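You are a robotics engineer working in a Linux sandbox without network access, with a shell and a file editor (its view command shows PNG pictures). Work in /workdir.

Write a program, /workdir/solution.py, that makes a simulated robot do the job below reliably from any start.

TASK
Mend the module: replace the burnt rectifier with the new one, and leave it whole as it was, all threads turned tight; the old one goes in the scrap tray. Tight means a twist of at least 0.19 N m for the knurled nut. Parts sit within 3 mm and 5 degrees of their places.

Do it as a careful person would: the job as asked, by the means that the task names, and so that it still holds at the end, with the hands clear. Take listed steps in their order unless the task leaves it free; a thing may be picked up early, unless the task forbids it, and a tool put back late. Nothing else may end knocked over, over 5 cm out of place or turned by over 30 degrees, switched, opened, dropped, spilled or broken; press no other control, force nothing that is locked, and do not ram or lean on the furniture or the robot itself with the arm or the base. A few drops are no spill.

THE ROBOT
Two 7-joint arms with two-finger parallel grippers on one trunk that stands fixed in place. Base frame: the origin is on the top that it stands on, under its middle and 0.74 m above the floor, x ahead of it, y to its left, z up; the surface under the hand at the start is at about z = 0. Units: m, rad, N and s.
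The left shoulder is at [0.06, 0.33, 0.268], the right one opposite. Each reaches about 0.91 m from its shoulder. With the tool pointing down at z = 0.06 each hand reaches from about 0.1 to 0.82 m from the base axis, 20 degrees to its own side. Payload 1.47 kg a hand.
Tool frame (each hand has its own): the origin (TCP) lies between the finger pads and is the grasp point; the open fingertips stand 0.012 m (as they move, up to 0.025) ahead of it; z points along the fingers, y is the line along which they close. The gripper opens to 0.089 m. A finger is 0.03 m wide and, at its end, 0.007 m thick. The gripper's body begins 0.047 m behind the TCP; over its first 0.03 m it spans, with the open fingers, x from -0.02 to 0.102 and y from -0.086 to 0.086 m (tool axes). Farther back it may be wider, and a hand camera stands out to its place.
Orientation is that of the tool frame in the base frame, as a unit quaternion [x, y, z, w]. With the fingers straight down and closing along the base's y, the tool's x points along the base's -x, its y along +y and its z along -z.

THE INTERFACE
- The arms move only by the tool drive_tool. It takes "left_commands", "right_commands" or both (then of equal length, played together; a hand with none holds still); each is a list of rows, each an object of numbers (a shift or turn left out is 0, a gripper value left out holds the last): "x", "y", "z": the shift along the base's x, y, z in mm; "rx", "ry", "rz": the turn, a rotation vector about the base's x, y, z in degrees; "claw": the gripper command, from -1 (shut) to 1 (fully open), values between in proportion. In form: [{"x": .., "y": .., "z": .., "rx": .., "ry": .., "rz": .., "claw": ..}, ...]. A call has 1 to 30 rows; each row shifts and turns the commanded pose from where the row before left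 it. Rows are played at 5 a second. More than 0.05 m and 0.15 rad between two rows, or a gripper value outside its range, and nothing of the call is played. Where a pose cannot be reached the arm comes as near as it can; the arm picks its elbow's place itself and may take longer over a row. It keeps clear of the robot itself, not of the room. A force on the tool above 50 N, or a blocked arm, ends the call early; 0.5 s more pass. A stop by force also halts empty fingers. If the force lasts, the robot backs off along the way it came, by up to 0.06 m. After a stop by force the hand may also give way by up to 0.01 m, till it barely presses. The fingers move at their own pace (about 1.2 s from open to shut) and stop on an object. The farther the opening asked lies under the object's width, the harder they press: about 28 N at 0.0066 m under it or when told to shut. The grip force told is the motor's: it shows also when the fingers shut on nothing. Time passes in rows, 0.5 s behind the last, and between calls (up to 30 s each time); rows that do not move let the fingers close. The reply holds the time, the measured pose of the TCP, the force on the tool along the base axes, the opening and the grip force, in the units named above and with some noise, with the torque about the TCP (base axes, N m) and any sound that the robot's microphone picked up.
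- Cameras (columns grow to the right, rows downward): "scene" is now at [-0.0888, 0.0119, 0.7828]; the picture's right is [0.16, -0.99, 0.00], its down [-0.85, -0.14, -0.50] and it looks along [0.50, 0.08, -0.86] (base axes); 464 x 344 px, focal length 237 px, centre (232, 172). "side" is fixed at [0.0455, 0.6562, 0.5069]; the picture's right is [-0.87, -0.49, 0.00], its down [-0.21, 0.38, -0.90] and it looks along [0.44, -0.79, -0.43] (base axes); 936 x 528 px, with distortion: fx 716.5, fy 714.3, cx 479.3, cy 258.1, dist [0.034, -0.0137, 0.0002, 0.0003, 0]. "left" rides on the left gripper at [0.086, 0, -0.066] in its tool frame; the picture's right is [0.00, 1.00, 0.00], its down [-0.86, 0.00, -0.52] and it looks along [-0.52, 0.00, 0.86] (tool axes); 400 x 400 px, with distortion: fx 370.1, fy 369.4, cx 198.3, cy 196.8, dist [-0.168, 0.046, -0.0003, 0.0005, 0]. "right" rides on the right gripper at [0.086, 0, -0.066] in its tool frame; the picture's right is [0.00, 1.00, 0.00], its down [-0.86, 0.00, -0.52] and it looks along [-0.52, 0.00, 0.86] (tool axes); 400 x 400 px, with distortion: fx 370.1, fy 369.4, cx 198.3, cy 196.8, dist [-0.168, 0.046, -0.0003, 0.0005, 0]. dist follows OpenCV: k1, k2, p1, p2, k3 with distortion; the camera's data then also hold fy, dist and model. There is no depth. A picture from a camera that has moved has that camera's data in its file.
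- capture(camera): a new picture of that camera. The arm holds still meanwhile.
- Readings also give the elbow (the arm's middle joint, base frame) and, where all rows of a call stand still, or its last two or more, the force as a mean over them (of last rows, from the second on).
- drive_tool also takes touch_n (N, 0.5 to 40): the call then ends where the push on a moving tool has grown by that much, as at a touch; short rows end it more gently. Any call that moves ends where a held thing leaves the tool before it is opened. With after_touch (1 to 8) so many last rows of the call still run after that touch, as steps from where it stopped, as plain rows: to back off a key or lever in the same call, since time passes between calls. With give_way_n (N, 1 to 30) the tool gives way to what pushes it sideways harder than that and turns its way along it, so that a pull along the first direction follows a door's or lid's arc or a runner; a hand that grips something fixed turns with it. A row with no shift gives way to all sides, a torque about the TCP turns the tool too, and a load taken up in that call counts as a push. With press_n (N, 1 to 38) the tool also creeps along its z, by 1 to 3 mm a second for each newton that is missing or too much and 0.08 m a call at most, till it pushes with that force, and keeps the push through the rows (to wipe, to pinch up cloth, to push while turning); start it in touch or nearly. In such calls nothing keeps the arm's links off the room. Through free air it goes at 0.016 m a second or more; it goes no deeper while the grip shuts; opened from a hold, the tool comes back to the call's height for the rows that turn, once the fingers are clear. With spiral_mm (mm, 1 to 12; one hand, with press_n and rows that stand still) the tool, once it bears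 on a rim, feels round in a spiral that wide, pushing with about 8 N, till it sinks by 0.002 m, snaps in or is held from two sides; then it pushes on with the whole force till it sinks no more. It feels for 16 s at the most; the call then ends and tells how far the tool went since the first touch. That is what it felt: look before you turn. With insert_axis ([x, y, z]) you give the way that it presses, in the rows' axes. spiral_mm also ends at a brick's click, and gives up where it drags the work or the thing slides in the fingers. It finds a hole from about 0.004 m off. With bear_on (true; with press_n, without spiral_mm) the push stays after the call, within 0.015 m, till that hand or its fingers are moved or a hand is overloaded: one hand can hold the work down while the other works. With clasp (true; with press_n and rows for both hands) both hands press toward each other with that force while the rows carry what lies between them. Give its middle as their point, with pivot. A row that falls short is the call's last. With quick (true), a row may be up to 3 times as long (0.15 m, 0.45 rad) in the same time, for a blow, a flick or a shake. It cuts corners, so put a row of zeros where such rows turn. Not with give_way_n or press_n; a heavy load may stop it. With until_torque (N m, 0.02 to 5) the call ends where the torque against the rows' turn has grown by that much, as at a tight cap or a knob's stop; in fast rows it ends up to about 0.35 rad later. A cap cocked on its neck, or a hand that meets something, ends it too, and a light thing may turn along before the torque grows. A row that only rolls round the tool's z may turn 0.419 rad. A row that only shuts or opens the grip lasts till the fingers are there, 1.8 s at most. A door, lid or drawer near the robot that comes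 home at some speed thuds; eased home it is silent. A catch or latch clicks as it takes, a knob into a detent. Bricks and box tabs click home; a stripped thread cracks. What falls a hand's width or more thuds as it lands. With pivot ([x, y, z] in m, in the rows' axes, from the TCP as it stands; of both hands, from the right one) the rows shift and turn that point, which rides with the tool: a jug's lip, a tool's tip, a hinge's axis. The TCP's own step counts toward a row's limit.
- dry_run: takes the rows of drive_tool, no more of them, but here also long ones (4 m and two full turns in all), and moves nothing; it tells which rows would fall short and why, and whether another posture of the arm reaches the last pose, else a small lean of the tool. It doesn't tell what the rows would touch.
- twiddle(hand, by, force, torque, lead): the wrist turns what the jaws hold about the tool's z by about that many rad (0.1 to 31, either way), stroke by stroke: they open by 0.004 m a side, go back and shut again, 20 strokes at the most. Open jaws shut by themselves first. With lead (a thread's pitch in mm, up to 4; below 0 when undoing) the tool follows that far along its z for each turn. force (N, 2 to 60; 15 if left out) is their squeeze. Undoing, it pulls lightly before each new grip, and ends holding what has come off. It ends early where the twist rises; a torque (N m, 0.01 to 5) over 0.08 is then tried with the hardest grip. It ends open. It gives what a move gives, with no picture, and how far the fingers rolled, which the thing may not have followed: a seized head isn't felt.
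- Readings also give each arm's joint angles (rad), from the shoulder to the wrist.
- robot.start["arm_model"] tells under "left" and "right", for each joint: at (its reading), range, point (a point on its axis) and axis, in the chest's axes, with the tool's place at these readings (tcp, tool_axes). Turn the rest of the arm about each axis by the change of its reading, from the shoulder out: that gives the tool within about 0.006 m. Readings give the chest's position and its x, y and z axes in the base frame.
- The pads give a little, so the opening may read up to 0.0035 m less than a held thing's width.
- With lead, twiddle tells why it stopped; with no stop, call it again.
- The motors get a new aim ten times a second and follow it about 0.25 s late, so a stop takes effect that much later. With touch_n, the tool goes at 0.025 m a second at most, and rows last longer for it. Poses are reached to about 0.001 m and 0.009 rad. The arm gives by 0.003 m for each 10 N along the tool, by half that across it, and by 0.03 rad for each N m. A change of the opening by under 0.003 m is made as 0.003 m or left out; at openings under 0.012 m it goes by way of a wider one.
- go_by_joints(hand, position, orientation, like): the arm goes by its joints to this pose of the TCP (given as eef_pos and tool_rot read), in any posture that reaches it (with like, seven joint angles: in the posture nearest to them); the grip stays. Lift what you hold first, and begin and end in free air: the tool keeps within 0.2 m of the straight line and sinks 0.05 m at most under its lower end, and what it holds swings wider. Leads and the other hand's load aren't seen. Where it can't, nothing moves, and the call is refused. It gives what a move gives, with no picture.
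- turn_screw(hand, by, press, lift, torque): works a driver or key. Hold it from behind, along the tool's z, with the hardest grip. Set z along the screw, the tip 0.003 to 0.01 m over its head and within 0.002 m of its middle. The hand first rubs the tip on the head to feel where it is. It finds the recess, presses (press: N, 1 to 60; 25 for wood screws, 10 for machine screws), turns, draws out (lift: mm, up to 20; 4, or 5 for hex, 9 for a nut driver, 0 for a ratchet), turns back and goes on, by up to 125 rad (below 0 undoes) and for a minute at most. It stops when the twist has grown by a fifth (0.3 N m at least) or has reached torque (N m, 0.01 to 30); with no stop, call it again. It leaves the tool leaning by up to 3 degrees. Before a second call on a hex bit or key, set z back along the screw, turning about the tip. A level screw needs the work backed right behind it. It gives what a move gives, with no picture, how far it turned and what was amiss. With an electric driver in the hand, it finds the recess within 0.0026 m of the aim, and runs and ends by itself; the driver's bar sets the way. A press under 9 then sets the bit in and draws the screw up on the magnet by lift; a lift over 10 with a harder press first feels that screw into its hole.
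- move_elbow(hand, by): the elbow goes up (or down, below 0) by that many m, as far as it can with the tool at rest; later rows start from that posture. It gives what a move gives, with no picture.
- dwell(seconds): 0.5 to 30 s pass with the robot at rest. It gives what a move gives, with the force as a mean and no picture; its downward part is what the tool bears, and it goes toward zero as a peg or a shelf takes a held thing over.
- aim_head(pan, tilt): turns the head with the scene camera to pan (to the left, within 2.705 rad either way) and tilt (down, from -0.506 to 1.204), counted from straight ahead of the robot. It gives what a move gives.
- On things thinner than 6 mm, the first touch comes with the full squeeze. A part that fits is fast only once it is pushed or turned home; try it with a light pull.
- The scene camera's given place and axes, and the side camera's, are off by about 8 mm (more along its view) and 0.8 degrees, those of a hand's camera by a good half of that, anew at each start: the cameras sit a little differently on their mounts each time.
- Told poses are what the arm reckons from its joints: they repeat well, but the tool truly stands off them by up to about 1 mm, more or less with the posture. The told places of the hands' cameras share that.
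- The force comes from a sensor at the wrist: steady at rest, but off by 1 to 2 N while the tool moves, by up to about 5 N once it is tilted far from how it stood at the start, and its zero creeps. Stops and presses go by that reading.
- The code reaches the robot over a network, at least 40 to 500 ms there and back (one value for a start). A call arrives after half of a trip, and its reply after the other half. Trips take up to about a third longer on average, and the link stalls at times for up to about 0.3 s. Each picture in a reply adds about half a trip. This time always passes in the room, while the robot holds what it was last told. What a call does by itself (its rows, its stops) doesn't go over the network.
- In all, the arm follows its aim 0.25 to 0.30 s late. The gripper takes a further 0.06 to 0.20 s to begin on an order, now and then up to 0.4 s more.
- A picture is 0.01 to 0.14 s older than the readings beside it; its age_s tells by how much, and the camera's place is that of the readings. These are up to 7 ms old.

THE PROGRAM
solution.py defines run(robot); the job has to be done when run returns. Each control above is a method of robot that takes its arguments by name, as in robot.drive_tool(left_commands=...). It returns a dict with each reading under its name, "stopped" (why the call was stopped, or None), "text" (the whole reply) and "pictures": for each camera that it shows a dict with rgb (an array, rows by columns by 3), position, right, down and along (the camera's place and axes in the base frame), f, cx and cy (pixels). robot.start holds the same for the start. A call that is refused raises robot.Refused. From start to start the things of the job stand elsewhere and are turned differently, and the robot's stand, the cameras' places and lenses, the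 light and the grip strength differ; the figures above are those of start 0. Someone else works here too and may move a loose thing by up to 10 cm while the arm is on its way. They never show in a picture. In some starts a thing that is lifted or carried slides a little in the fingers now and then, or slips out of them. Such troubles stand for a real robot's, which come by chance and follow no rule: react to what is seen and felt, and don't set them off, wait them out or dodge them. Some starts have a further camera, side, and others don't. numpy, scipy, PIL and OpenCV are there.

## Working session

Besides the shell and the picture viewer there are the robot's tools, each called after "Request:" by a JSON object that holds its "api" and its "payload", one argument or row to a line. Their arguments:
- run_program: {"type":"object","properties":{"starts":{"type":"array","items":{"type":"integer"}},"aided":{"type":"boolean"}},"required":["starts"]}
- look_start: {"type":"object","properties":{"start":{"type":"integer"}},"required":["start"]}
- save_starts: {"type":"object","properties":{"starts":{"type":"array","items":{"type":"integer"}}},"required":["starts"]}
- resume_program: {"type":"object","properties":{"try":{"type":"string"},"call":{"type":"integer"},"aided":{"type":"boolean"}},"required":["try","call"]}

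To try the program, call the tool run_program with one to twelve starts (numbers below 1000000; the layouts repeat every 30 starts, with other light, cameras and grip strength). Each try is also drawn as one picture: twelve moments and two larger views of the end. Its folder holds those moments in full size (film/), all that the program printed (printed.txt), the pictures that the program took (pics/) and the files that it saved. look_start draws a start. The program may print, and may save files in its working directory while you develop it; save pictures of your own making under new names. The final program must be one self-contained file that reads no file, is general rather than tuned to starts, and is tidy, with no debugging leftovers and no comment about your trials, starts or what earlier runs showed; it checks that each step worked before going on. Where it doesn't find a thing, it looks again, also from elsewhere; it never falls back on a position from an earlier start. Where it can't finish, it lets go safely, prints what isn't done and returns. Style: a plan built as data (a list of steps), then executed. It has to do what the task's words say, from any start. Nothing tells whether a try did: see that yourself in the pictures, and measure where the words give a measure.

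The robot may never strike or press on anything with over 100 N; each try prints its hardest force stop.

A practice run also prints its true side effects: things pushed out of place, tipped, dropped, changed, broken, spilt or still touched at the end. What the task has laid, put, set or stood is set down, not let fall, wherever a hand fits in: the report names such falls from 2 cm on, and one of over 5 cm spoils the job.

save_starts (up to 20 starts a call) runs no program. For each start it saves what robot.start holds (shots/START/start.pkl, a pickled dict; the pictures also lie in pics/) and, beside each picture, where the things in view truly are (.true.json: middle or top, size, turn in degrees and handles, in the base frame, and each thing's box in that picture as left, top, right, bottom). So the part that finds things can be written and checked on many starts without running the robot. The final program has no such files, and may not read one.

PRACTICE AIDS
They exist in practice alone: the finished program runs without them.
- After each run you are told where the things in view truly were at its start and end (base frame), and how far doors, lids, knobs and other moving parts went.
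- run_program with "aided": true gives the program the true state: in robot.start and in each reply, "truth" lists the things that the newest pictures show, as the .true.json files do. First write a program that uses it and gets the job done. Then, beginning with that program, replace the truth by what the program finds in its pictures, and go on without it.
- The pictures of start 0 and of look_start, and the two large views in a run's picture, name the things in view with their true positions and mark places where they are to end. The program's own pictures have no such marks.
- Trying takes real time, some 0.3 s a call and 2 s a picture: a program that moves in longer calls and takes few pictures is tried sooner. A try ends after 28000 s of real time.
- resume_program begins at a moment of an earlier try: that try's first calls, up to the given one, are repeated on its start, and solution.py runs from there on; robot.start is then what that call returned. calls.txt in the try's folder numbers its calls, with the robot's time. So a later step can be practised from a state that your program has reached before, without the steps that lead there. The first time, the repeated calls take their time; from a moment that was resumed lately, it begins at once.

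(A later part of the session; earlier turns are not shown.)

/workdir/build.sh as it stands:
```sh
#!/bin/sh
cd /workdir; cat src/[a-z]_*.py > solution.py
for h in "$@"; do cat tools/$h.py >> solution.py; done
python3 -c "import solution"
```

```bash
cd /workdir; cat src/e_*.py src/f_*.py src/g_*.py
```

```text
# --------------------------------------------------------- fitting by edges

Fit = namedtuple("Fit", "poses correction support")
# outline: whether a point parts two different materials, so that it ought to show.
Match = namedtuple("Match", "points pixels normals merit outline")


def visible_edges(view, shape, frame, things):
    """The shape's edge points in sight: in its own frame, as pixels, and their normals."""
    edges, eye = shape.edges, carry(inverse(frame), view.camera[:3, 3])
    front_a = np.einsum("ij,ij->i", edges.normals_a, eye - edges.points) > 0
    front_b = np.einsum("ij,ij->i", edges.normals_b, eye - edges.points) > 0
    keep = np.where(edges.smooth, front_a != front_b, front_a | front_b)
    points, tangents = edges.points[keep], edges.tangents[keep]
    pixels = view.project(carry(frame, points))
    along = view.project(carry(frame, points + 0.1 * tangents)) - pixels
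    offset = carry(frame, points) - view.camera[:3, 3]
    depth, _ = cast(things + view.hand, view.camera[:3, 3], unit(offset))
    keep = (view.shows(pixels, 6) & (depth > length(offset) - 0.5) & (length(along) > 0.03)
            & (offset @ view.camera[:3, 2] > 20))
    return points[keep], pixels[keep], unit(along[keep])[:, ::-1] * [1, -1]


def match_edges(view, shape, frame, things, search):
    """Find the picture's edge near each of the model's edge points."""
    points, pixels, normals = visible_edges(view, shape, frame, things)
    if not len(points):
        return Match(points, pixels, normals, np.zeros(0), np.zeros(0, bool))
    step, side = 0.5, 4
    count = int(search / step) + side
    offsets = np.arange(-count, count + 1) * step
    line = pixels[:, None] + offsets[:, None] * normals[:, None]
    tangents = (normals[:, ::-1] * [1, -1])[:, None]
    profile = sum(sample(view.rgb, line + shift * tangents) for shift in (-1, 0, 1)) / 3
    slope = np.zeros(profile.shape[:2])
    slope[:, 2:-2] = length(profile[:, 4:] - profile[:, :-4])
    inner = np.arange(side, 2 * count + 1 - side)
    peak = (slope[:, inner] >= slope[:, inner - 1]) & (slope[:, inner] > slope[:, inner + 1])
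    merit = peak * slope[:, inner] ** 2 / (slope[:, inner] ** 2 + 15.0 ** 2)
    expected = []
    for sign in (-1, 1):
        _, colour = view.trace(things, pixels + sign * side * step * normals)
        match = view.agreement(colour[:, None], line[:, inner + sign * side])
        merit = merit * np.where(colour[:, None] == UNKNOWN, 0.7, 1 / (1 + np.exp(-1.0 - match)))
        expected.append(colour)
    by_finger, alike = (expected[0] == FINGER) | (expected[1] == FINGER), expected[0] == expected[1]
    merit[by_finger] = 0
    merit[alike] *= 0.4
    choice = (merit * slope[:, inner] ** 0.3
              * np.exp(-0.5 * (offsets[inner] / search) ** 2)).argmax(axis=1)
    rows, best = np.arange(len(points)), inner[choice]
    before, at, after = slope[rows, best - 1], slope[rows, best], slope[rows, best + 1]
    shift = offsets[best] + step * np.clip(
        0.5 * (after - before) / np.maximum(2 * at - before - after, 1e-6), -1, 1)
    return Match(points, pixels + shift[:, None] * normals, normals, merit[rows, choice],
                 ~by_finger & ~alike)


def fit_edges(views, known, free, searches=(5, 3, 2, 2), mount_spread=FIXED):
    """Move the free things, and if allowed the camera on its mount, onto the edges seen.

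    The support tells for each free thing what share of its outline was found.
    """
    sway = 0.25 if len(views) > 1 else 0.0  # how far the arm's own reckoning errs per view
    spread = np.concatenate([np.ravel([f.spread for f in free]), mount_spread,
                             np.tile([sway] * 3 + [0] * 3, len(views))])
    active = np.flatnonzero(spread)
    pivots = [placed_at(f.axes, carry(f.pose, f.shape.centre)) for f in free]
    cameras = [view.camera for view in views]

    def unpack(state):
        vector = np.zeros(len(spread))
        vector[active] = state * spread[active]
        moves = poses(vector.reshape(-1, 6))
        frames = [p @ m @ inverse(p) @ f.pose for p, m, f in zip(pivots, moves, free)]
        correction = moves[len(free)]
        return frames, correction, [m @ c @ correction
                                    for m, c in zip(moves[len(free) + 1:], cameras)]

    def misses(state, matches):
        frames, _, eyes = unpack(state)
        return np.concatenate([
            np.einsum("ij,ij->i", match.normals, views[v].pixels_of(
                carry(inverse(eyes[v]) @ frames[t], match.points)) - match.pixels)
            for v, t, match in matches])

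    state = np.zeros(len(active))
    for search in searches:
        frames, _, eyes = unpack(state)
        things = known + [(f.shape, frame) for f, frame in zip(free, frames)]
        for view, eye in zip(views, eyes):
            view.camera = eye
        matches = [(v, t, match_edges(view, free[t].shape, frames[t], things, search))
                   for v, view in enumerate(views) for t in range(len(free))]
        merit = np.concatenate([match.merit for _, _, match in matches])
        miss = misses(state, matches)
        jacobian = np.column_stack([(misses(state + 1e-3 * e, matches) - miss) / 1e-3
                                    for e in np.eye(len(active))])
        change = np.zeros(len(active))
        for scale in np.geomspace(search / 2, 0.4, 8):
            weight = merit / (1 + ((miss + jacobian @ change) / scale) ** 2)
            change = np.linalg.solve(jacobian.T @ (weight[:, None] * jacobian) + np.eye(len(active)),
                                     -jacobian.T @ (weight * miss) - state)
        state = state + change
    frames, correction, _ = unpack(state)
    for view, camera in zip(views, cameras):
        view.camera = camera
    found = (merit > 0.15) & (np.abs(miss + jacobian @ change) < 1.0)
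    owner = np.concatenate([np.where(match.outline, t, -1) for _, t, match in matches])
    return Fit(frames, correction,
               [found[owner == t].sum() / ((owner == t).sum() + 10) for t in range(len(free))])


# --------------------------------------------------- the parts and the bench

NUT_NAME, BOARD_NAME, TRAY_NAME = "knurled nut", "link board", "scrap tray"
OLD_NAME, NEW_NAME = "burnt rectifier", "new rectifier"

# Where the fingers can take a part: the point between the two faces, the width across them,
# how far the tips reach past that point, how far the fingers may stand aside, and the turns
# of the hand that fit those faces.
Pinch = namedtuple("Pinch", "point width depth leeway yaws")
# rests: the ways a part can lie on a flat top, the most upright first. twins: turns about its
# axis after which it looks nearly the same. pinches: the best first. seat: its place on the sink.
Part = namedtuple("Part", "shape rests twins pinches seat")

BLOCK_RESTS = [HERE, pose(rx=90), pose(rx=-90), pose(ry=90), pose(ry=-90), pose(rx=180)]
BLOCK_PINCHES = [Pinch((0, 0, 5.5), 28.6, 3.0, 18, range(0, 360, 90))]
HEAD_PINCH = Pinch((0, 0, 21.5), 26.2, 3.0, 12, range(0, 360, 15))
BOARD_PINCHES = [Pinch((0, 0, 8), 66.0, 4.5, 18, (90, 270))] + [
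    Pinch((x, 0, 8), width, 3.0, 12, yaws)
    for x in (-27.5, 27.5) for width, yaws in ((24.0, (0, 180)), (11.0, (90, 270)))]
PARTS = {
    NUT_NAME: Part(NUT, [HERE, pose(rx=64), pose(rx=90), pose(rx=180)], (), [HEAD_PINCH], NUT_SEAT),
    BOARD_NAME: Part(BOARD, [HERE, pose(rx=180)], (180,), BOARD_PINCHES, BOARD_SEAT),
    OLD_NAME: Part(OLD, BLOCK_RESTS, (), BLOCK_PINCHES, RECTIFIER_SEAT),
    NEW_NAME: Part(NEW, BLOCK_RESTS, (90, 180, 270), BLOCK_PINCHES, RECTIFIER_SEAT),
    TRAY_NAME: Part(SCRAP_TRAY, [HERE], (90, 180, 270), [], None),
}
NUT_PITCH, NUT_TRAVEL = 0.8, 5.5  # the thread's lead, and how far it draws the nut down


class Trouble(Exception):
    """Something did not go as it should."""


class Bench:
    """What is known of where the things are."""

    def __init__(self, station):
        self.station = self.sink = station
        self.where = {}
        self.last_seen = {}

    def things(self, *without):
        """The (shape, pose) of all that is known to stand on the bench."""
        fixed = [(TABLE, HERE), (SLAB, self.station), (LEAFLET, self.station),
                 (NEST, self.station), (SINK, self.sink)]
        loose = [(PARTS[name].shape, frame) for name, frame in self.where.items()]
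        left_out = [PARTS[w].shape if w in PARTS else w for w in without]
        return [thing for thing in fixed + loose if thing[0] not in left_out]

    def lose(self, name):
        """Forget a part's pose, so that it is looked for anew."""
        self.last_seen[name] = self.middle(name)
        del self.where[name]

    def seat(self, name):
        return self.sink @ PARTS[name].seat

    def middle(self, name):
        return carry(self.where[name], PARTS[name].shape.centre)

    def height_on_stud(self, name):
        """How far a part on the stud is above its seat; None if it is elsewhere."""
        if PARTS[name].seat is None:
            return None
        off = inverse(self.seat(name)) @ self.where[name]
        on_stud = length(off[:2, 3]) < 2.5 and tilt(off) < 8
        return off[2, 3] if on_stud else None

    def is_fitted(self, name):
        height = self.height_on_stud(name)
        if name == NUT_NAME:
            return height is not None and height < NUT_TRAVEL + 2.5
        turn = heading(inverse(self.sink) @ self.where[name])
        return height is not None and height < 2.2 and abs(turn) < 4.5

    def is_in_tray(self, name):
        x, y, z = carry(inverse(self.where[TRAY_NAME]), self.middle(name))
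        return abs(x) < 36 and abs(y) < 31 and z < 24

    def is_aside(self, name):
        """Does the part stand upright, off the module and with room around it?"""
        frame = self.where[name]
        room = clearance(self.things(name, TABLE, SLAB), carry(frame, PARTS[name].shape.corners))
        return tilt(frame) < 5 and room > 12

    def loose(self):
        """The names of the parts that lie about, off the stud."""
        return [name for name in self.where
                if PARTS[name].pinches and self.height_on_stud(name) is None]

    def free_places(self, name, count=3):
        """Free places on the pallet for a part: near the module, in easy reach, and so that
        no part has to be carried over another."""
        margin = PARTS[name].shape.radius + 25
        local = np.array([(x, y, 0.0)
                          for x in np.arange(PALLET_X[0] + margin, PALLET_X[1] - margin, 10)
                          for y in np.arange(PALLET_Y[0] + margin, 60, 10)])
        places = carry(self.station, local)
        cost = length(local)
        for post, room in ((0.0, 220), (SHOULDER["left"], 220), (SHOULDER["right"], 260)):
            cost += 1.5 * np.maximum(room - length(places[:, :2] - post), 0)
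        for other in self.loose():
            if other == name:
                cost[length(places - self.middle(name)) < 45] = np.inf
            else:
                toward = unit(carry(inverse(self.station), self.middle(other)))
                cost += 300 * np.maximum(unit(local) @ toward - 0.7, 0)
        for shape, frame in self.things(name, TABLE, SLAB):
            cost[shape.distance(carry(inverse(frame), places + [0, 0, 12])) < margin + 10] = np.inf
        chosen = []
        while len(chosen) < count and np.isfinite(cost.min()):
            chosen.append(places[cost.argmin()])
            cost[length(places - chosen[-1]) < 60] = np.inf
        return np.array(chosen)


# ------------------------------------------------------------------ the arm

DOWN = pose(ry=180)  # fingers down, closing along the base's y
ROW_KEYS = ("x", "y", "z", "rx", "ry", "rz")
GIVE = 0.35  # mm for each N along the tool


class Arm:
    """One arm with its gripper."""

    def __init__(self, robot, hand):
        self.robot, self.hand = robot, hand
        self.note(robot.start)
        self.aim = self.tool

    def note(self, reply):
        self.reply = reply
        self.tool = placed_at(np.eye(4), 1000 * np.array(reply[self.hand + "_eef_pos"]))
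        self.tool[:3, :3] = Rotation.from_quat(reply[self.hand + "_tool_rot"]).as_matrix()
        self.opening = 1000 * reply[self.hand + "_gripper_width"]
        self.joints = np.degrees(reply[self.hand + "_joint angles"])

    def call(self, control, **options):
        """Use a control that leaves the arm at a pose of its own choosing."""
        self.note(getattr(self.robot, control)(hand=self.hand, **options))
        self.aim = self.tool
        return self.reply["stopped"] or ""

    def drive(self, rows, **options):
        """Play rows; tells why they were stopped, if they were."""
        for first in range(0, len(rows), 30):
            commands = {self.hand + "_commands": rows[first:first + 30]}
            self.note(self.robot.drive_tool(**commands, **options))
            if self.reply["stopped"]:
                self.aim = self.tool
                break
        return self.reply["stopped"] or ""

    def bearing(self, frame):
        offset = frame[..., :2, 3] - SHOULDER[self.hand]
        return np.degrees(np.arctan2(offset[..., 1], offset[..., 0]))

    def twist(self, frame):
        """The wrist's turn from the middle of its range, which ends near 175 either way."""
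        return wrapped(heading(frame @ DOWN) - self.bearing(frame) + 180)

    def upright_at(self, position, twist):
        """The pose with the fingers straight down and the wrist at a twist."""
        return pose(*position, rz=self.bearing(pose(*position)) - 180 + twist) @ DOWN

    def square_up(self):
        """Swing the elbow into the upright plane through the shoulder and the hand."""
        twist = self.twist(self.aim)
        goal = pose(*self.aim[:3, 3], rz=np.clip(twist, -150, 150) - twist) @ placed_at(self.aim, 0)
        joints = [self.bearing(goal), 0, 0, 125, 0, 55, -self.twist(goal)]
        self.call("go_by_joints", position=(goal[:3, 3] / 1000).tolist(),
                  orientation=Rotation.from_matrix(goal[:3, :3]).as_quat().tolist(),
                  like=np.radians(joints).tolist())

    def path(self, start, end, shift=35.0, turn=8.0):
        """Poses along a straight line, turning the way that the wrist's range allows."""
        yaws = [self.bearing(f) - 180 + self.twist(f) for f in (start, end)]
        if abs(wrapped(yaws[1] - yaws[0])) < 30:
            yaws[1] = yaws[0] + wrapped(yaws[1] - yaws[0])
        leans = [turn_between(pose(rz=y) @ DOWN, f) for y, f in zip(yaws, (start, end))]
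        angle = abs(yaws[1] - yaws[0]) + length(leans[1] - leans[0])
        count = int(np.ceil(max(length(end[:3, 3] - start[:3, 3]) / shift, angle / turn, 1)))
        return [pose(*(start[:3, 3] * (1 - s) + end[:3, 3] * s),
                     *(leans[0] * (1 - s) + leans[1] * s))
                @ pose(rz=yaws[0] * (1 - s) + yaws[1] * s) @ DOWN
                for s in np.linspace(0, 1, count + 1)]

    @staticmethod
    def rows(frames):
        return [dict(zip(ROW_KEYS, map(float, [*(b[:3, 3] - a[:3, 3]), *turn_between(a, b)])))
                for a, b in zip(frames, frames[1:])]

    @staticmethod
    def claw(opening):
        return {"claw": float(np.clip(2 * opening / FULL_OPENING - 1, -1, 1))}

    def reaches(self, *targets):
        """Could the arm go from where it is through all the targets?"""
        frames = [self.aim]
        for target in targets:
            frames += self.path(frames[-1], target, 400, 75)[1:]
        reply = self.robot.dry_run(**{self.hand + "_commands": self.rows(frames)})
        return "every row is in reach" in reply["text"]

    def move(self, *targets, opening=None, shift=35.0, within=1.5):
        """Go through free air by way of the targets."""
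        frames = [self.aim]
        for target in targets:
            if length(target[:3, 3] - frames[-1][:3, 3]) + length(turn_between(frames[-1], target)) > 0.01:
                frames += self.path(frames[-1], target, shift)[1:] + [target] * 2
        rows = self.rows(frames) or [{}]
        if opening is not None:
            rows[0].update(self.claw(opening))
        self.aim = frames[-1]
        stopped = self.drive(rows)
        for _ in range(3):
            miss, turn = length(self.aim[:3, 3] - self.tool[:3, 3]), turn_between(self.tool, self.aim)
            if stopped or (miss < within and length(turn) < 0.8):
                break
            if miss > 12 or length(turn) > 5:
                self.aim = self.tool
                raise Trouble("the arm fell short")
            stopped = self.drive(self.rows([self.tool, self.aim]) + [{}])
        if stopped:
            raise Trouble(f"the arm stopped: {stopped}")

    def feel(self, target, force, shift=1.5):
        """Go slowly toward a pose; tells whether something was touched on the way."""
        rows = self.rows(self.path(self.aim, target, shift, 1.0))
        self.aim = target
        return bool(self.drive(rows, touch_n=force))

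    def press(self, force, width):
        """Push down and feel round in a spiral for a way in, then take the push off again."""
        self.drive([{}] * 5, press_n=force, spiral_mm=width, insert_axis=[0, 0, -1])
        push = max(self.reply[self.hand + "_force"][2], 0.0)
        self.drive([{"z": GIVE * push}])
        self.aim = self.tool

    def set_opening(self, opening):
        self.drive([self.claw(opening)])
```

```bash
cd /workdir; cat src/h_*.py
```

```text
# ------------------------------------------------- the hand and its camera

CAMERA_PLACE, CAMERA_AXIS = np.array([86.0, 0.0, -66.0]), unit(np.array([-0.52, 0.0, 0.86]))
MOUNT_SPREAD = (3, 3, 8, 0.5, 0.5, 0.5)
ANYHOW, FLAT = (3, 3, 3, 12, 12, 12), (4, 4, 0.2, 0, 0, 6)  # how far a guess may be off
ON_STUD, IN_FINGERS = (0.5, 0.5, 4, 1, 1, 3), (3, 0.3, 4, 0.3, 5, 0.3)
FREE_HEIGHT = PALLET_HEIGHT + 32  # above any loose part
SURE = 0.55  # with this share of its outline found, a part needs no further look
TWISTS = range(-135, 136, 15)

Load = namedtuple("Load", "name pose")  # the pose is in the tool's frame
# lead: by how much the evidence for this pose exceeds that for its twins.
Sighting = namedtuple("Sighting", "pose quality support lead")


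def recognise(views, known, part, guesses, spread, axes=HERE):
    """Settle the best of some guesses onto the pictures; None if there are none."""
    def ranked(frames):
        total, area = weigh(views, part.shape, np.array(frames))
        return [(frames[i], total[i], area[i]) for i in np.argsort(-total)]

    def twins(frame):
        return ranked([frame @ pose(rz=turn) for turn in (0, *part.twins)])

    if not guesses:
        return None
    climbed = ranked([anneal(views, Free(part.shape, g, spread, axes))[0] for g in guesses])
    starts = [twins(frame)[0][0] for frame, _, _ in climbed[:3]] + [ranked(guesses)[0][0]]
    sightings = []
    for start in starts:
        fit = fit_edges(views, known, [Free(part.shape, start, np.divide(spread, 2), axes)])
        (frame, total, area), *others = twins(fit.poses[0])
        lead = total - others[0][1] if others else np.inf
        sightings.append((fit.support[0] + total / max(climbed[0][1], 100),
                          Sighting(frame, total / (area + 50), fit.support[0], lead)))
    return max(sightings, key=lambda pair: pair[0])[1]


def convincing(sighting):
    return sighting is not None and sighting.quality > 0.7 and sighting.support > 0.25


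def levelled(frame, shape, known):
    """The pose, set exactly upright on what lies under it if it is nearly so."""
    middle = carry(frame, shape.centre)
    flat = resting(shape, pose(rz=heading(frame))[None], surface(known, middle[None, :2]))[0]
    return flat if tilt(frame) < 6 and abs(flat[2, 3] - frame[2, 3]) < 2.5 else frame


class Hand:
    """The working hand: what it carries, where it can go and what its camera sees."""

    def __init__(self, arm, bench):
        self.arm, self.bench = arm, bench
        self.load = None
        self.mount = HERE
        self.pallet_colour = None

    def things(self, *without):
        carried = [] if self.load is None or self.load.name in without else [
            (PARTS[self.load.name].shape, self.arm.tool @ self.load.pose)]
        return self.bench.things(*without) + carried

    def is_free(self, tool, opening):
        """Would the hand and its load be in free air there?"""
        points = hand_points(round(opening))
        if self.load:
            points = np.vstack([points, carry(self.load.pose, PARTS[self.load.name].shape.hull_points)])
        points = carry(tool, points)
        return points[:, 2].min() > FREE_HEIGHT and clearance(self.bench.things(), points) > 9

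    def above(self, frame, opening, margin=0):
        """The lowest pose over a given one in which the hand has a margin of air below it."""
        for height in range(-margin, 300, 4):
            if self.is_free(raised(frame, height), opening):
                return raised(frame, height + margin)
        raise Trouble("there is no room for the hand")

    def mind_elbow(self):
        """Square the arm up, at a safe height, if its elbow has crept aside or its wrist
        has come near the end of its range."""
        if abs(self.arm.joints[2]) > 25 or abs(self.arm.joints[6]) > 165:
            self.arm.move(self.above(self.arm.aim, self.arm.opening, 40), shift=8 if self.load else 25)
            self.arm.square_up()

    def route(self, target, opening):
        """The two corners of the lowest free way up, across and down to a pose."""
        ends = self.above(self.arm.aim, opening), self.above(target, opening)
        for level in np.arange(min(end[2, 3] for end in ends), 450, 12):
            up, over = (raised(end, max(level - end[2, 3], 0)) for end in ends)
            if all(self.is_free(frame, opening) for frame in self.arm.path(up, over, 12, 6)):
                return up, over
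        raise Trouble("there is no free way for the hand")

    def travel(self, target, opening=None):
        """Go to a pose through free air, and change the opening once clear of things."""
        self.mind_elbow()
        up, over = self.route(target, max(self.arm.opening, opening or 0))
        if up[2, 3] > self.arm.aim[2, 3] + 1:
            self.arm.move(up, shift=8 if self.load else 25)
        self.arm.move(over, target, opening=opening, shift=25 if self.load else 40)
        if opening is not None and abs(opening - self.arm.opening) > 3:
            self.arm.set_opening(opening)

    def look(self):
        picture = self.arm.robot.capture(camera=self.arm.hand)["pictures"][self.arm.hand]
        view = View(picture, self.mount, [(fingers(round(self.arm.opening)), self.arm.tool)])
        pixels = view.grid(8).reshape(-1, 2)
        _, expected = view.trace(self.things(), pixels)
        view.balance(pixels[expected == PALLET], self.pallet_colour)
        self.pallet_colour = view.pallet_colour
        return view

    def look_at(self, point, distance, twists=TWISTS, pitch=0.0, unlike=()):
        """Take a picture of a point with the nearest twist of the wrist that shows it, from
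        a side unlike those of some earlier views. None if the hand cannot get there."""
        self.mind_elbow()
        opening = None if self.load else FULL_OPENING
        sides = [unit(view.camera[:3, 3] - point) for view in unlike]
        now = self.arm.twist(self.arm.aim)
        for far, twist in product((distance, distance + 50), sorted(twists, key=lambda t: abs(t - now))):
            tool = self.arm.upright_at(point, twist) @ pose(ry=pitch) @ pose(*-(CAMERA_PLACE + far * CAMERA_AXIS))
            eye = carry(tool, CAMERA_PLACE)
            side = unit(eye - point)
            if (all(side @ other < np.cos(np.radians(38)) for other in sides)
                    and cast(self.bench.things(), eye, -side[None])[0][0] > far - 30
                    and self.is_free(tool, opening or self.arm.opening) and self.arm.reaches(tool)):
                self.travel(tool, opening)
                return self.look()
        return None

    def survey(self, name, views, known, centre, reach, keep):
        """Rough poses of a part in views that cover a round patch of the bench."""
        part = PARTS[name]
        for view in views:
            view.expect(known)
        spots = novel_spots(views, known, part.shape, plan_grid(centre, reach, 5), keep)
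        return [prospect(views, known, part.shape, part.rests, spot, 5) for spot in spots]

    def examine(self, name, point):
        """Look closely at a point from several sides; tells whether the part is there."""
        part, known, views = PARTS[name], self.things(name), []
        for _ in range(3):
            view = self.look_at(point, 120 + 2.5 * part.shape.radius, unlike=views)
            if view is None:
                break
            views.append(view)
            if len(views) < 2:
                continue
            guesses = sum(self.survey(name, views, known, point, 30, 2), [])
            if part.seat is not None and length(point[:2] - self.bench.sink[:2, 3]) < 20:
                guesses += [raised(self.bench.seat(name), height) for height in (0, 5, 11)]
            seen = recognise(views, known, part, guesses, ANYHOW if part.pinches else FLAT)
            if part.pinches and seen and seen.quality > 0 and seen.support < SURE:
                guesses = [seen.pose] + tumbled(views, part.shape, seen.pose, 10)
                seen = recognise(views, known, part, guesses, ANYHOW)
            if convincing(seen) and seen.lead > 250:
                self.bench.where[name] = levelled(seen.pose, part.shape, known)
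                if seen.support > SURE:
                    break
        return name in self.bench.where

    def locate(self, name):
        """Find a part: first round where it was last seen, then all round the module."""
        near = self.bench.last_seen.get(name, self.bench.sink[:3, 3])
        shape, known = PARTS[name].shape, self.things(name)
        ring = [carry(self.bench.station @ pose(rz=a), [200, 0, 0]) for a in (0, -90, 180, -45, -135)]
        sides = (range(-135, 0, 15), range(15, 136, 15))
        for centre, twists in [(near, s) for s in sides] + [(c, s) for s in sides for c in ring]:
            view = self.look_at(np.array([*centre[:2], PALLET_HEIGHT]), 400, twists, pitch=18)
            if view is None:
                continue
            guesses = np.array([g[0] for g in self.survey(name, [view], known, centre, 300, 8) if g])
            if not len(guesses):
                continue
            total, area = weigh([view], shape, guesses)
            for best in np.argsort(-total)[:2]:
                if total[best] > 0.9 * area[best] and self.examine(name, carry(guesses[best], shape.centre)):
                    return
        raise Trouble(f"the {name} is nowhere to be seen")

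    def confirm(self, name):
        """Check from here that a part is where it is thought to be, and note its exact pose.
        If it is not, look for it. Tells whether it was where it was thought to be."""
        part, known, thought = PARTS[name], self.things(name), self.bench.where[name]
        on_stud = self.bench.height_on_stud(name) is not None
        if on_stud:
            thought = pose(*self.bench.sink[:2, 3], thought[2, 3], rz=heading(thought))
        view = self.look()
        view.expect(known)
        seen = recognise([view], known, part, [thought], ON_STUD if on_stud else FLAT)
        if convincing(seen) and length(carry(seen.pose, part.shape.centre) - self.bench.middle(name)) < 6:
            turn = wrapped(heading(seen.pose @ inverse(thought)))
            if name == NUT_NAME and tilt(thought) < 8:
                self.bench.where[name] = placed_at(thought, seen.pose[:3, 3])
                return True
            if abs(turn) < 8:
                self.bench.where[name] = seen.pose
                return True
        self.bench.lose(name)
        if not self.examine(name, self.bench.last_seen[name]):
            self.locate(name)
        return False
```

```bash
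cd /workdir; cat src/i_*.py
```

```text
# ------------------------------------------------------------------ the job

ASIDE, IN_TRAY, FITTED = "aside", "in the tray", "fitted"
HOVER = pose(z=-45)  # from a grip back along the fingers, to where the camera sees the part
EMPTY = 4.0  # under this opening the fingers hold nothing
TIGHT = 0.3  # N m; the task asks for 0.19

# The tool's poses in a part's frame, with the part's widths there and the openings to come with.
Grips = namedtuple("Grips", "poses widths openings costs")
# One of those grips, and the pose in which it is to put the part.
Move = namedtuple("Move", "grip width opening goal target")


@cache
def grips_of(name):
    """All ways to take a part."""
    rows = []
    for rank, pinch in enumerate(PARTS[name].pinches):
        for yaw, lean, aside, depth, gap in product(
                pinch.yaws, range(-180, 180, 10), range(-pinch.leeway, pinch.leeway + 1, 6),
                (1.0, 0.4), (7.0, 3.5)):
            tips = depth * pinch.depth - reach_of_tips(pinch.width)
            cost = 10 * (rank > 0) + (aside / 5) ** 2 + 4 * (1 - depth) + (7 - gap) / 2
            rows.append([*pinch.point, 0, 0, yaw, 0, 0, 0, 0, lean, 0, aside, 0, tips, 0, 0, 0,
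                         pinch.width, pinch.width + 2 * gap, cost])
    rows = np.array(rows)
    frames = poses(rows[:, :6]) @ DOWN @ poses(rows[:, 6:12]) @ poses(rows[:, 12:18])
    return Grips(frames, *rows[:, 18:].T)


def lowest(tools, width):
    """For each pose of the tool, the height of the hand's lowest corner."""
    return (tools[:, 2, :3] @ hand_shape(round(width)).corners.T).min(axis=1) + tools[:, 2, 3]


class Job:
    """The actions that the plan is made of. Each one starts from whatever state it meets."""

    def __init__(self, robot):
        self.robot = robot
        self.arm = Arm(robot, "right")
        self.bench = self.hand = None

    # ---- finding the work

    def park_left_arm(self):
        left = Arm(self.robot, "left")
        left.move(pose(270, 430, 330, rz=-20) @ DOWN)

    def station_guesses(self):
        """Likely poses of the station, from the head's camera turned ever further aside."""
        places = plan_grid(np.array([380.0, 0.0]), 320, 20)
        points = np.column_stack([places, np.full(len(places), PALLET_HEIGHT)])
        frames = np.array([pose(*p, rz=yaw) for p in points for yaw in range(0, 360, 10)])
        for pan in (0.0, 0.5, -0.5):
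            self.robot.aim_head(pan=pan, tilt=1.15)
            view = View(self.robot.capture(camera="scene")["pictures"]["scene"])
            pixels = view.project(points)
            view.balance(pixels[view.shows(pixels)])
            view.expect([(TABLE, HERE)])
            guesses = [anneal([view], Free(STATION, guess, (15, 15, 0, 0, 0, 6)), count=1500)[0]
                       for guess in strongest([view], STATION, frames, 3, 100, 400)]
            if guesses:
                yield guesses[weigh([view], STATION, np.array(guesses))[0].argmax()]

    def find_module(self):
        for station in self.station_guesses():
            self.bench = Bench(station)
            self.hand = Hand(self.arm, self.bench)
            if self.measure_module():
                return
        raise Trouble("the module is nowhere to be seen")

    def assume_whole(self, station):
        self.bench.station = self.bench.sink = station
        self.bench.where = {name: self.bench.seat(name) for name in (OLD_NAME, BOARD_NAME, NUT_NAME)}

    def measure_module(self):
        """Look at the module from all sides. That gives its pose, and also how the camera
        sits on the hand. Tells whether the module was there."""
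        bench, hand = self.bench, self.hand
        module = (NEST, SINK, OLD_NAME, BOARD_NAME, NUT_NAME)
        self.assume_whole(bench.station)
        first = hand.look_at(carry(bench.sink, [0, 0, 55]), 260, range(90, 136, 15))
        if first is None:
            return False
        first.expect(bench.things(*module), slack=8)
        frames = np.array([placed_at(pose(rz=turn) @ bench.station, [*place, PALLET_HEIGHT])
                           for place in plan_grid(bench.station[:3, 3], 70, 6)
                           for turn in range(-12, 13, 4)])
        found = strongest([first], MODULE, frames, 1, 0, 400)
        if not found:
            return False
        self.assume_whole(found[0])
        views = [first] + [hand.look_at(carry(bench.sink, [0, 0, 55]), 180, [twist, 0.8 * twist], pitch)
                           for twist, pitch in ((135, 0), (45, 20), (-45, 0), (-135, -10))]
        views = [view for view in views if view is not None]
        for view in views:
            view.expect(bench.things(*module), slack=4)
        station, mount = anneal(views, Free(MODULE, bench.station, (5, 5, 0, 0, 0, 3)), MOUNT_SPREAD, 15)
        self.assume_whole(station)
        for view in views:
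            view.camera = view.camera @ mount
        slight = (1, 1, 0.3, 0, 0, 1)
        fit = fit_edges(views, bench.things(NEST, SINK, BOARD_NAME, NUT_NAME),
                        [Free(NEST, station, slight), Free(SINK, station, slight),
                         Free(BOARD, bench.where[BOARD_NAME], (1, 1, 0.3, 0, 0, 3)),
                         Free(NUT, bench.where[NUT_NAME], (1, 1, 0.3, 0, 0, 0))],
                        (8, 5, 3, 2, 2), MOUNT_SPREAD)
        hand.mount = mount @ fit.correction
        bench.station, bench.sink, bench.where[BOARD_NAME], bench.where[NUT_NAME] = fit.poses
        bench.where[OLD_NAME] = bench.seat(OLD_NAME)
        return len(views) >= 4 and min(fit.support) > 0.3

    def find(self, name):
        """Make sure that a part is either held or known to lie somewhere."""
        if name not in self.bench.where and not self.holds(name):
            self.hand.locate(name)

    def holds(self, name):
        return self.hand.load is not None and self.hand.load.name == name

    # ---- choosing how to move a part

    def targets(self, name, goal):
        """Groups of poses in which a part may be put, each with its goal and its costs: first
        for the goal itself, then for a stop on the pallet, as upright as can be."""
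        part, bench = PARTS[name], self.bench

        def lying(rest, places):
            turns = np.array([pose(rz=yaw) @ rest for yaw in range(0, 360, 20)])
            return [(frame, rank) for rank, place in enumerate(places)
                    for frame in resting(part.shape, turns, place[None])]

        if goal == FITTED and name == NUT_NAME:
            yield goal, [(bench.seat(name) @ pose(z=NUT_TRAVEL, rz=yaw), 0)
                         for yaw in range(0, 360, 30)]
        elif goal == FITTED:
            below = bench.where[NEW_NAME] if name == BOARD_NAME else bench.sink
            yield goal, [(pose(*bench.seat(name)[:3, 3], rz=heading(below)), 0)]
        elif goal == IN_TRAY:
            for rest in part.rests:
                yield goal, lying(rest, carry(bench.where[TRAY_NAME], [[0, 0, 4]]))
        for rest in part.rests:
            yield ASIDE, lying(rest, bench.free_places(name))

    def has_room(self, name, tool, width, opening):
        """Can the hand come along its fingers to a pose and close there, touching only the part?"""
        things = self.bench.things(name)
        return all(clearance(things, carry(tool @ pose(z=-back), hand_points(round(gap)))) > least
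                   for back, gap, least in [(0, width, 1.2), (0, opening, 1.2), (4, opening, 2.2),
                                            (15, opening, 2.2), (30, opening, 2.2), (45, opening, 4)])

    def strain(self, tools):
        """How awkward poses of the tool are; infinite where they will not do at all."""
        lean, twist = tilt(tools @ DOWN), np.abs(self.arm.twist(tools))
        slant = np.degrees(np.arcsin(np.minimum(np.abs(tools[:, 2, 1]), 1)))
        return np.where((lean < 68) & (slant < 50) & (twist < 155),
                        lean / 12 + slant / 6 + (twist / 130) ** 4, np.inf)

    def choose(self, name, goal):
        """The easiest grip and target that have room and are in reach; None if there are none."""
        self.hand.mind_elbow()
        arm, load = self.arm, self.hand.load
        if load:
            grips = Grips(inverse(load.pose)[None], *np.array([[arm.opening], [arm.opening], [0]]))
            takes, costs = arm.tool[None], grips.costs
        else:
            grips = grips_of(name)
            takes = self.bench.where[name] @ grips.poses
            costs = grips.costs + self.strain(takes)
        usable = np.flatnonzero(np.isfinite(costs))

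        @cache
        def can_take(g):
            if load:
                return True
            width, opening = grips.widths[g], grips.openings[g]
            own = carry(grips.poses[g], fingers(round(opening)).hull_points)
            return (PARTS[name].shape.distance(own).min() > 1.2
                    and self.has_room(name, takes[g], width, opening)
                    and arm.reaches(takes[g] @ HOVER, takes[g]))

        for stage, targets in self.targets(name, goal):
            options = []
            for target, cost in targets:
                puts = target @ grips.poses[usable]
                total = (costs[usable] + cost + self.strain(puts) + 10 * np.abs(puts[:, 2, 1])
                         + np.abs(arm.twist(puts) - arm.twist(takes[usable])) / 120)
                good = np.isfinite(total) & (lowest(puts, 30) > PALLET_HEIGHT + 1)
                if stage == FITTED:
                    good &= ((tilt(puts @ DOWN) < (12 if load else 3))
                             & (length(puts[:, :2, 3] - target[:2, 3]) < 9))
                options += [(t, g, target) for t, g in zip(total[good], usable[good])]
            options.sort(key=lambda option: option[0])
            for _, g, target in islice((o for o in options if can_take(o[1])), 400):
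                put, width = target @ grips.poses[g], grips.widths[g]
                if self.has_room(name, put, width, width + 8) and arm.reaches(put @ HOVER, put):
                    return Move(grips.poses[g], width, grips.openings[g], stage, target)
        return None

    # ---- moving a part

    def straddle(self, name, grip, opening):
        """Bring the open fingers round a part, after a last look that it is still there."""
        self.hand.travel(self.bench.where[name] @ grip @ HOVER, opening)
        if not self.hand.confirm(name):
            raise Trouble(f"the {name} had moved")
        tool = self.bench.where[name] @ grip
        self.arm.move(tool @ pose(z=-32), within=0.8)
        if self.arm.feel(tool, 5, shift=3):
            self.arm.move(self.arm.tool @ HOVER)
            self.bench.lose(name)
            raise Trouble(f"the fingers met something on their way to the {name}")

    def take(self, name, move):
        self.straddle(name, move.grip, move.opening)
        self.arm.set_opening(0)
        if abs(self.arm.opening - move.width) > 4:
            self.back_off(move.opening)
            self.bench.lose(name)
            raise Trouble(f"the fingers did not close on the {name} as they should")
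        self.pick_up(name, move.grip)

    def pick_up(self, name, grip):
        self.hand.load = Load(name, inverse(grip))
        del self.bench.where[name]

    def back_off(self, opening):
        """Open the fingers and draw them back along themselves."""
        self.arm.set_opening(opening)
        self.arm.move(self.arm.tool @ HOVER, shift=10)

    def check_load(self):
        """Measure how the load sits in the fingers now."""
        view = self.hand.look()
        self.check_grip()
        name, held = self.hand.load
        tool, known = self.arm.tool, self.hand.things(name)
        view.expect(known)
        seen = recognise([view], known, PARTS[name], [tool @ held], IN_FINGERS, tool)
        if not convincing(seen) or length(turn_between(tool @ held, seen.pose)) > 45:
            self.let_go()
            raise Trouble(f"the {name} did not sit in the fingers as it should")
        self.hand.load = Load(name, inverse(tool) @ seen.pose)

    def tool_for(self, target):
        return target @ inverse(self.hand.load.pose)

    def set_down(self, move):
        name = self.hand.load.name
        self.hand.travel(raised(self.tool_for(move.target), 34))
        self.check_load()
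        if move.goal == IN_TRAY and not self.hand.confirm(TRAY_NAME):
            raise Trouble("the tray had moved")
        tool = self.tool_for(move.target)
        if not self.has_room(name, tool, move.width, move.width + 8):
            raise Trouble(f"the {name} has shifted in the fingers")
        self.arm.move(raised(tool, 30))
        if not self.arm.feel(raised(tool, 5), 4, shift=4):
            self.arm.feel(raised(tool, -4), 3, shift=1)
        self.release(move.target[2, 3])

    def set_on_stud(self, move):
        name, bench, arm = self.hand.load.name, self.bench, self.arm
        to_top = carry(bench.sink, [0, 0, STUD_TOP])[2] - move.target[2, 3]
        self.hand.travel(raised(self.tool_for(move.target), to_top + 12))
        self.check_load()
        tool = self.tool_for(move.target)
        if tilt(tool @ DOWN) > 12 or not self.has_room(name, tool, move.width, move.width + 8):
            raise Trouble(f"the {name} has shifted in the fingers")
        arm.move(raised(tool, to_top + 4), within=0.4)
        arm.feel(raised(tool, -2), 4)
        for width in (2, 2, 3.5):
            self.check_grip()
            if arm.tool[2, 3] < tool[2, 3] + 1.5:
                break
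            arm.press(8, width)
        if arm.tool[2, 3] > tool[2, 3] + to_top - 2.5:
            raise Trouble(f"the {name} did not go over the stud")
        self.release()

    def release(self, height=None):
        """Open the fingers, draw back, and see where the load has come to stand."""
        self.check_grip()
        name, held = self.hand.load
        frame = self.arm.tool @ held
        if height is not None:
            frame[2, 3] = height
        self.hand.load, self.bench.where[name] = None, frame
        self.back_off(self.arm.opening + 9)
        self.hand.confirm(name)

    def check_grip(self):
        if self.arm.opening < EMPTY:
            raise Trouble("the fingers are empty")

    def let_go(self):
        """Set the load down on a free place by touch alone, however it sits in the fingers."""
        name = self.hand.load.name
        place = self.bench.free_places(name)[0]
        twist = np.clip(self.arm.twist(self.arm.aim), -135, 135)
        tool = self.arm.upright_at(place + [0, 0, reach_of_tips(self.arm.opening)], twist)
        self.hand.travel(raised(tool, 2 * PARTS[name].shape.radius))
        self.arm.feel(tool, 4, shift=2)
        self.hand.load, self.bench.last_seen[name] = None, place
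        self.back_off(self.arm.opening + 20)

    def bring(self, name, goal):
        """Move a part to its goal, by way of the pallet if no one grip serves for that."""
        arrived = {ASIDE: self.bench.is_aside, IN_TRAY: self.bench.is_in_tray,
                   FITTED: self.bench.is_fitted}[goal]
        for _ in range(5):
            self.find(name)
            if goal == IN_TRAY:
                self.find(TRAY_NAME)
            if not self.holds(name) and arrived(name):
                return
            move = self.choose(name, goal)
            if move is None:
                if self.holds(name):
                    self.let_go()
                else:
                    self.bench.lose(name)
                raise Trouble(f"no grip on the {name} has room")
            if not self.holds(name):
                self.take(name, move)
            if move.goal == FITTED:
                self.set_on_stud(move)
            else:
                self.set_down(move)
        raise Trouble(f"the {name} does not stay {goal}")

    # ---- the nut's thread

    def turn_nut(self, **options):
        """One spell of strokes from a fresh grip; tells why it stopped, if it did."""
        pinch, nut = HEAD_PINCH, self.bench.where[NUT_NAME]
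        height = pinch.point[2] - pinch.depth + reach_of_tips(pinch.width)
        grip = inverse(nut) @ self.arm.upright_at(nut[:3, 3] + [0, 0, height], 0)
        self.straddle(NUT_NAME, grip, pinch.width + 12)
        stopped = self.arm.call("twiddle", **options)
        if "come off" in stopped:
            self.pick_up(NUT_NAME, grip)
        else:
            self.back_off(pinch.width + 12)
        return stopped

    def undo_nut(self):
        for _ in range(8):
            self.find(NUT_NAME)
            if self.holds(NUT_NAME) or not self.bench.is_fitted(NUT_NAME):
                return
            self.turn_nut(by=-31, force=30, lead=-NUT_PITCH)
        raise Trouble("the nut has not come off")

    def tighten_nut(self):
        for _ in range(6):
            self.bring(NUT_NAME, FITTED)
            if "rose to the torque" in self.turn_nut(by=31, force=20, lead=NUT_PITCH, torque=TIGHT):
                self.hand.confirm(NUT_NAME)
                height = self.bench.height_on_stud(NUT_NAME)
                if height is None or height > 2.2:
                    raise Trouble("the nut is tight but not down")
                return
        raise Trouble("the nut does not get tight")

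    # ---- checks and the end

    def look_again(self, name):
        """Bring what is known of a part up to date."""
        self.find(name)
        if not self.holds(name) and self.hand.look_at(self.bench.middle(name), 180):
            self.hand.confirm(name)

    def check_fitted(self, name):
        self.look_again(name)
        if not self.bench.is_fitted(name):
            raise Trouble(f"the {name} is not in its place")

    def check_scrapped(self, name):
        self.look_again(TRAY_NAME)
        self.look_again(name)
        self.bring(name, IN_TRAY)

    def withdraw(self):
        """Leave the hand empty and well above the work."""
        if self.hand is None:
            return
        if self.hand.load:
            self.let_go()
        self.hand.travel(self.arm.upright_at([320, -200, 300], 90), FULL_OPENING)

    def recover(self):
        """After a trouble: if the load has slipped out, see where it and its neighbours lie."""
        if not (self.hand and self.hand.load):
            return
        self.arm.set_opening(0)
        if self.arm.opening < EMPTY:
            name, held = self.hand.load
            print(f"The {name} slipped out of the fingers.")
            self.hand.load, self.bench.last_seen[name] = None, (self.arm.tool @ held)[:3, 3]
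            self.arm.move(raised(self.arm.tool, 50))
            for other in self.bench.loose():
                self.look_again(other)


# otherwise: steps to go on with, in place of the rest, if a step cannot be done.
Step = namedtuple("Step", "words action arguments otherwise", defaults=((), None))

PREPARE = [
    Step("move the left arm out of the way", Job.park_left_arm),
    Step("find the module", Job.find_module),
    Step("find the scrap tray", Job.find, (TRAY_NAME,)),
    Step("find the new rectifier", Job.find, (NEW_NAME,)),
]
OPEN = [
    Step("undo the nut", Job.undo_nut),
    Step("set the nut aside", Job.bring, (NUT_NAME, ASIDE)),
    Step("set the link board aside", Job.bring, (BOARD_NAME, ASIDE)),
]
SCRAP = Step("put the burnt rectifier in the scrap tray", Job.bring, (OLD_NAME, IN_TRAY))
CLOSE = [
    Step("fit the new rectifier, red corner to red dot", Job.bring, (NEW_NAME, FITTED)),
    Step("fit the link board", Job.bring, (BOARD_NAME, FITTED)),
    Step("set the nut on the stud", Job.bring, (NUT_NAME, FITTED)),
    Step("tighten the nut", Job.tighten_nut),
    Step("check that the link board sits square", Job.check_fitted, (BOARD_NAME,)),
    Step("check that the burnt rectifier is in the tray", Job.check_scrapped, (OLD_NAME,)),
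]
REWORK = OPEN + [Step("look at the new rectifier again", Job.look_again, (NEW_NAME,))] + CLOSE
PLAN = PREPARE + OPEN + [SCRAP] + [step._replace(otherwise=REWORK) for step in CLOSE]
RECOVER = Step("recover", Job.recover)
LEAVE = Step("take the hand clear", Job.withdraw)
ATTEMPTS = 6


def carry_out(job, step):
    """Do a step, trying again after each trouble; tells whether it was done."""
    for _ in range(ATTEMPTS):
        if attempt(job, step):
            return True
        attempt(job, RECOVER)
    return False


def attempt(job, step):
    try:
        step.action(job, *step.arguments)
        return True
    except (Trouble, job.robot.Refused) as trouble:
        print(f"Trying to {step.words}: {trouble}.")
        return False


def run(robot):
    job, remaining = Job(robot), PLAN
    while remaining:
        if carry_out(job, remaining[0]):
            remaining = remaining[1:]
        elif remaining[0].otherwise:
            remaining = remaining[0].otherwise
        else:
            break
    if not carry_out(job, LEAVE):
        remaining = remaining + [LEAVE]
    if remaining:
        print("Not done: " + "; ".join(step.words for step in remaining))
    else:
        print("The module is mended.")
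```

```bash
cd /workdir; ./build.sh hook x_drop; rm -f log.txt
```

```text
(no output)
```

Request:
{"api": "run_program", "payload": {
  "starts": [2,9,18],
  "aided": true
}}

```text
start 2: the program ran to its end; ended at 489 s after 174 calls; force stops 0; side effects: none; picture: runs/017_start2/film.png
truly, at the start (base frame, m): new rectifier middle [0.435, -0.025, 0.026], turned 164.0 degrees; link board middle [0.363, -0.02, 0.071], turned -90.0 degrees; knurled nut middle [0.363, -0.02, 0.08], turned -90.0 degrees; burnt rectifier middle [0.363, -0.02, 0.063], turned -90.0 degrees; scrap tray top [0.403, 0.145, 0.019], turned -90.0 degrees; heat sink middle [0.363, -0.02, 0.047], turned -90.0 degrees; scrap tray middle [0.403, 0.145, 0.029], turned -90.0 degrees; leaflet middle [0.614, -0.02, 0.148], turned -90.0 degrees; rework pallet middle [0.443, -0.02, 0.016], turned -90.0 degrees
truly, at the end (base frame, m): new rectifier middle [0.435, -0.025, 0.026], turned 164.0 degrees; link board middle [0.363, -0.019, 0.071], turned -90.0 degrees; knurled nut middle [0.311, -0.003, 0.025], turned -23.0 degrees; burnt rectifier middle [0.362, -0.019, 0.064], turned -90.0 degrees; scrap tray top [0.403, 0.145, 0.019], turned -90.0 degrees; heat sink middle [0.362, -0.019, 0.047], turned -90.0 degrees; rework pallet middle [0.443, -0.02, 0.016], turned -90.0 degrees; leaflet middle [0.614, -0.02, 0.148], turned -90.0 degrees; blue plug middle [0.332, 0.685, 0.007], turned -90.0 degrees; scrap tray middle [0.403, 0.145, 0.029], turned -90.0 degrees
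Trying to set the nut aside: the arm stopped: the held thing left the tool (practice).
The knurled nut slipped out of the fingers.
Trying to set the nut aside: no grip on the knurled nut has room.
Trying to set the nut aside: no grip on the knurled nut has room.
Trying to set the nut aside: no grip on the knurled nut has room.
Trying to set the nut aside: no grip on the knurled nut has room.
Trying to set the nut aside: no grip on the knurled nut has room.
Not done: set the nut aside; set the link board aside; put the burnt rectifier in the scrap tray; fit the new rectifier, red corner to red dot; fit the link board; set the nut on the stud; tighten the nut; check that the link board sits square; check that the burnt rectifier is in the tray

start 9: the program ran to its end; ended at 1682 s after 1075 calls; force stops 0; side effects: none; picture: runs/017_start9/film.png
truly, at the start (base frame, m): new rectifier middle [0.18, -0.152, 0.026], turned -33.0 degrees; link board middle [0.263, 0.03, 0.071], turned -90.0 degrees; knurled nut middle [0.263, 0.03, 0.08], turned -90.0 degrees; burnt rectifier middle [0.263, 0.03, 0.063], turned -90.0 degrees; scrap tray top [0.303, 0.195, 0.019], turned -90.0 degrees; scrap tray middle [0.303, 0.195, 0.029], turned -90.0 degrees; leaflet middle [0.514, 0.03, 0.148], turned -90.0 degrees; heat sink middle [0.263, 0.03, 0.047], turned -90.0 degrees; rework pallet middle [0.343, 0.03, 0.016], turned -90.0 degrees
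truly, at the end (base frame, m): new rectifier middle [0.221, -0.1, 0.029], turned -50.0 degrees; link board middle [0.155, 0.115, 0.022], turned -64.0 degrees; knurled nut middle [0.317, -0.094, 0.029], turned -88.0 degrees; burnt rectifier middle [0.303, 0.195, 0.03], turned -80.0 degrees; scrap tray top [0.303, 0.195, 0.019], turned -90.0 degrees; heat sink middle [0.262, 0.03, 0.047], turned -90.0 degrees; leaflet middle [0.514, 0.03, 0.148], turned -90.0 degrees; rework pallet middle [0.343, 0.03, 0.016], turned -90.0 degrees; scrap tray middle [0.303, 0.195, 0.029], turned -90.0 degrees; blue plug middle [0.232, 0.735, 0.007], turned -90.0 degrees
Trying to set the link board aside: the arm stopped: the held thing left the tool (practice).
The link board slipped out of the fingers.
Trying to fit the new rectifier, red corner to red dot: the arm stopped: the held thing left the tool (practice).
The new rectifier slipped out of the fingers.
Trying to fit the new rectifier, red corner to red dot: the arm stopped: the held thing left the tool (practice).
The new rectifier slipped out of the fingers.
Trying to fit the new rectifier, red corner to red dot: the new rectifier does not stay fitted.
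Trying to fit the new rectifier, red corner to red dot: the new rectifier does not stay fitted.
Trying to fit the new rectifier, red corner to red dot: the arm stopped: stopped in row 11 (right hand): the held thing left the tool; the commanded pose is now the measured one.
The new rectifier slipped out of the fingers.
Trying to fit the new rectifier, red corner to red dot: the new rectifier does not stay fitted.
Trying to fit the new rectifier, red corner to red dot: the new rectifier does not stay fitted.
Trying to fit the new rectifier, red corner to red dot: the new rectifier does not stay fitted.
Trying to fit the new rectifier, red corner to red dot: the new rectifier does not stay fitted.
Trying to fit the new rectifier, red corner to red dot: the arm stopped: stopped in row 4 (right hand): the held thing left the tool; the commanded pose is now the measured one.
The new rectifier slipped out of the fingers.
Trying to fit the new rectifier, red corner to red dot: the new rectifier does not stay fitted.
Trying to fit the new rectifier, red corner to red dot: the arm stopped: stopped in row 10 (right hand): the held thing left the tool; the commanded pose is now the measured one.
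The new rectifier slipped out of the fingers.
Not done: fit the new rectifier, red corner to red dot; fit the link board; set the nut on the stud; tighten the nut; check that the link board sits square; check that the burnt rectifier is in the tray

start 18: the program ran to its end; ended at 399 s after 169 calls; force stops 0; side effects: none; picture: runs/017_start18/film.png
truly, at the start (base frame, m): new rectifier middle [0.27, -0.249, 0.026], turned 60.0 degrees; link board middle [0.263, -0.02, 0.071], turned -90.0 degrees; knurled nut middle [0.263, -0.02, 0.08], turned -90.0 degrees; burnt rectifier middle [0.263, -0.02, 0.063], turned -90.0 degrees; scrap tray top [0.303, 0.145, 0.019], turned -90.0 degrees; leaflet middle [0.514, -0.02, 0.148], turned -90.0 degrees; scrap tray middle [0.303, 0.145, 0.029], turned -90.0 degrees; heat sink middle [0.263, -0.02, 0.047], turned -90.0 degrees; rework pallet middle [0.343, -0.02, 0.016], turned -90.0 degrees
truly, at the end (base frame, m): new rectifier middle [0.27, -0.249, 0.026], turned 60.0 degrees; link board middle [0.263, -0.02, 0.071], turned -90.0 degrees; knurled nut middle [0.192, 0.136, 0.029], turned 102.0 degrees; burnt rectifier middle [0.262, -0.02, 0.064], turned -90.0 degrees; scrap tray top [0.303, 0.145, 0.019], turned -90.0 degrees; heat sink middle [0.262, -0.02, 0.047], turned -90.0 degrees; leaflet middle [0.514, -0.02, 0.148], turned -90.0 degrees; rework pallet middle [0.343, -0.02, 0.016], turned -90.0 degrees; blue plug middle [0.232, 0.685, 0.007], turned -90.0 degrees; scrap tray middle [0.303, 0.145, 0.029], turned -90.0 degrees; test meter middle [0.462, 0.72, 0.07], turned -90.0 degrees
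Trying to set the nut aside: the arm stopped: the held thing left the tool (practice).
The knurled nut slipped out of the fingers.
Trying to set the nut aside: the arm stopped: the held thing left the tool (practice).
The knurled nut slipped out of the fingers.
Trying to set the nut aside: the knurled nut had moved.
Trying to set the nut aside: the knurled nut had moved.
Trying to set the nut aside: the knurled nut had moved.
Trying to set the nut aside: the knurled nut had moved.
Not done: set the nut aside; set the link board aside; put the burnt rectifier in the scrap tray; fit the new rectifier, red corner to red dot; fit the link board; set the nut on the stud; tighten the nut; check that the link board sits square; check that the burnt rectifier is in the tray
```

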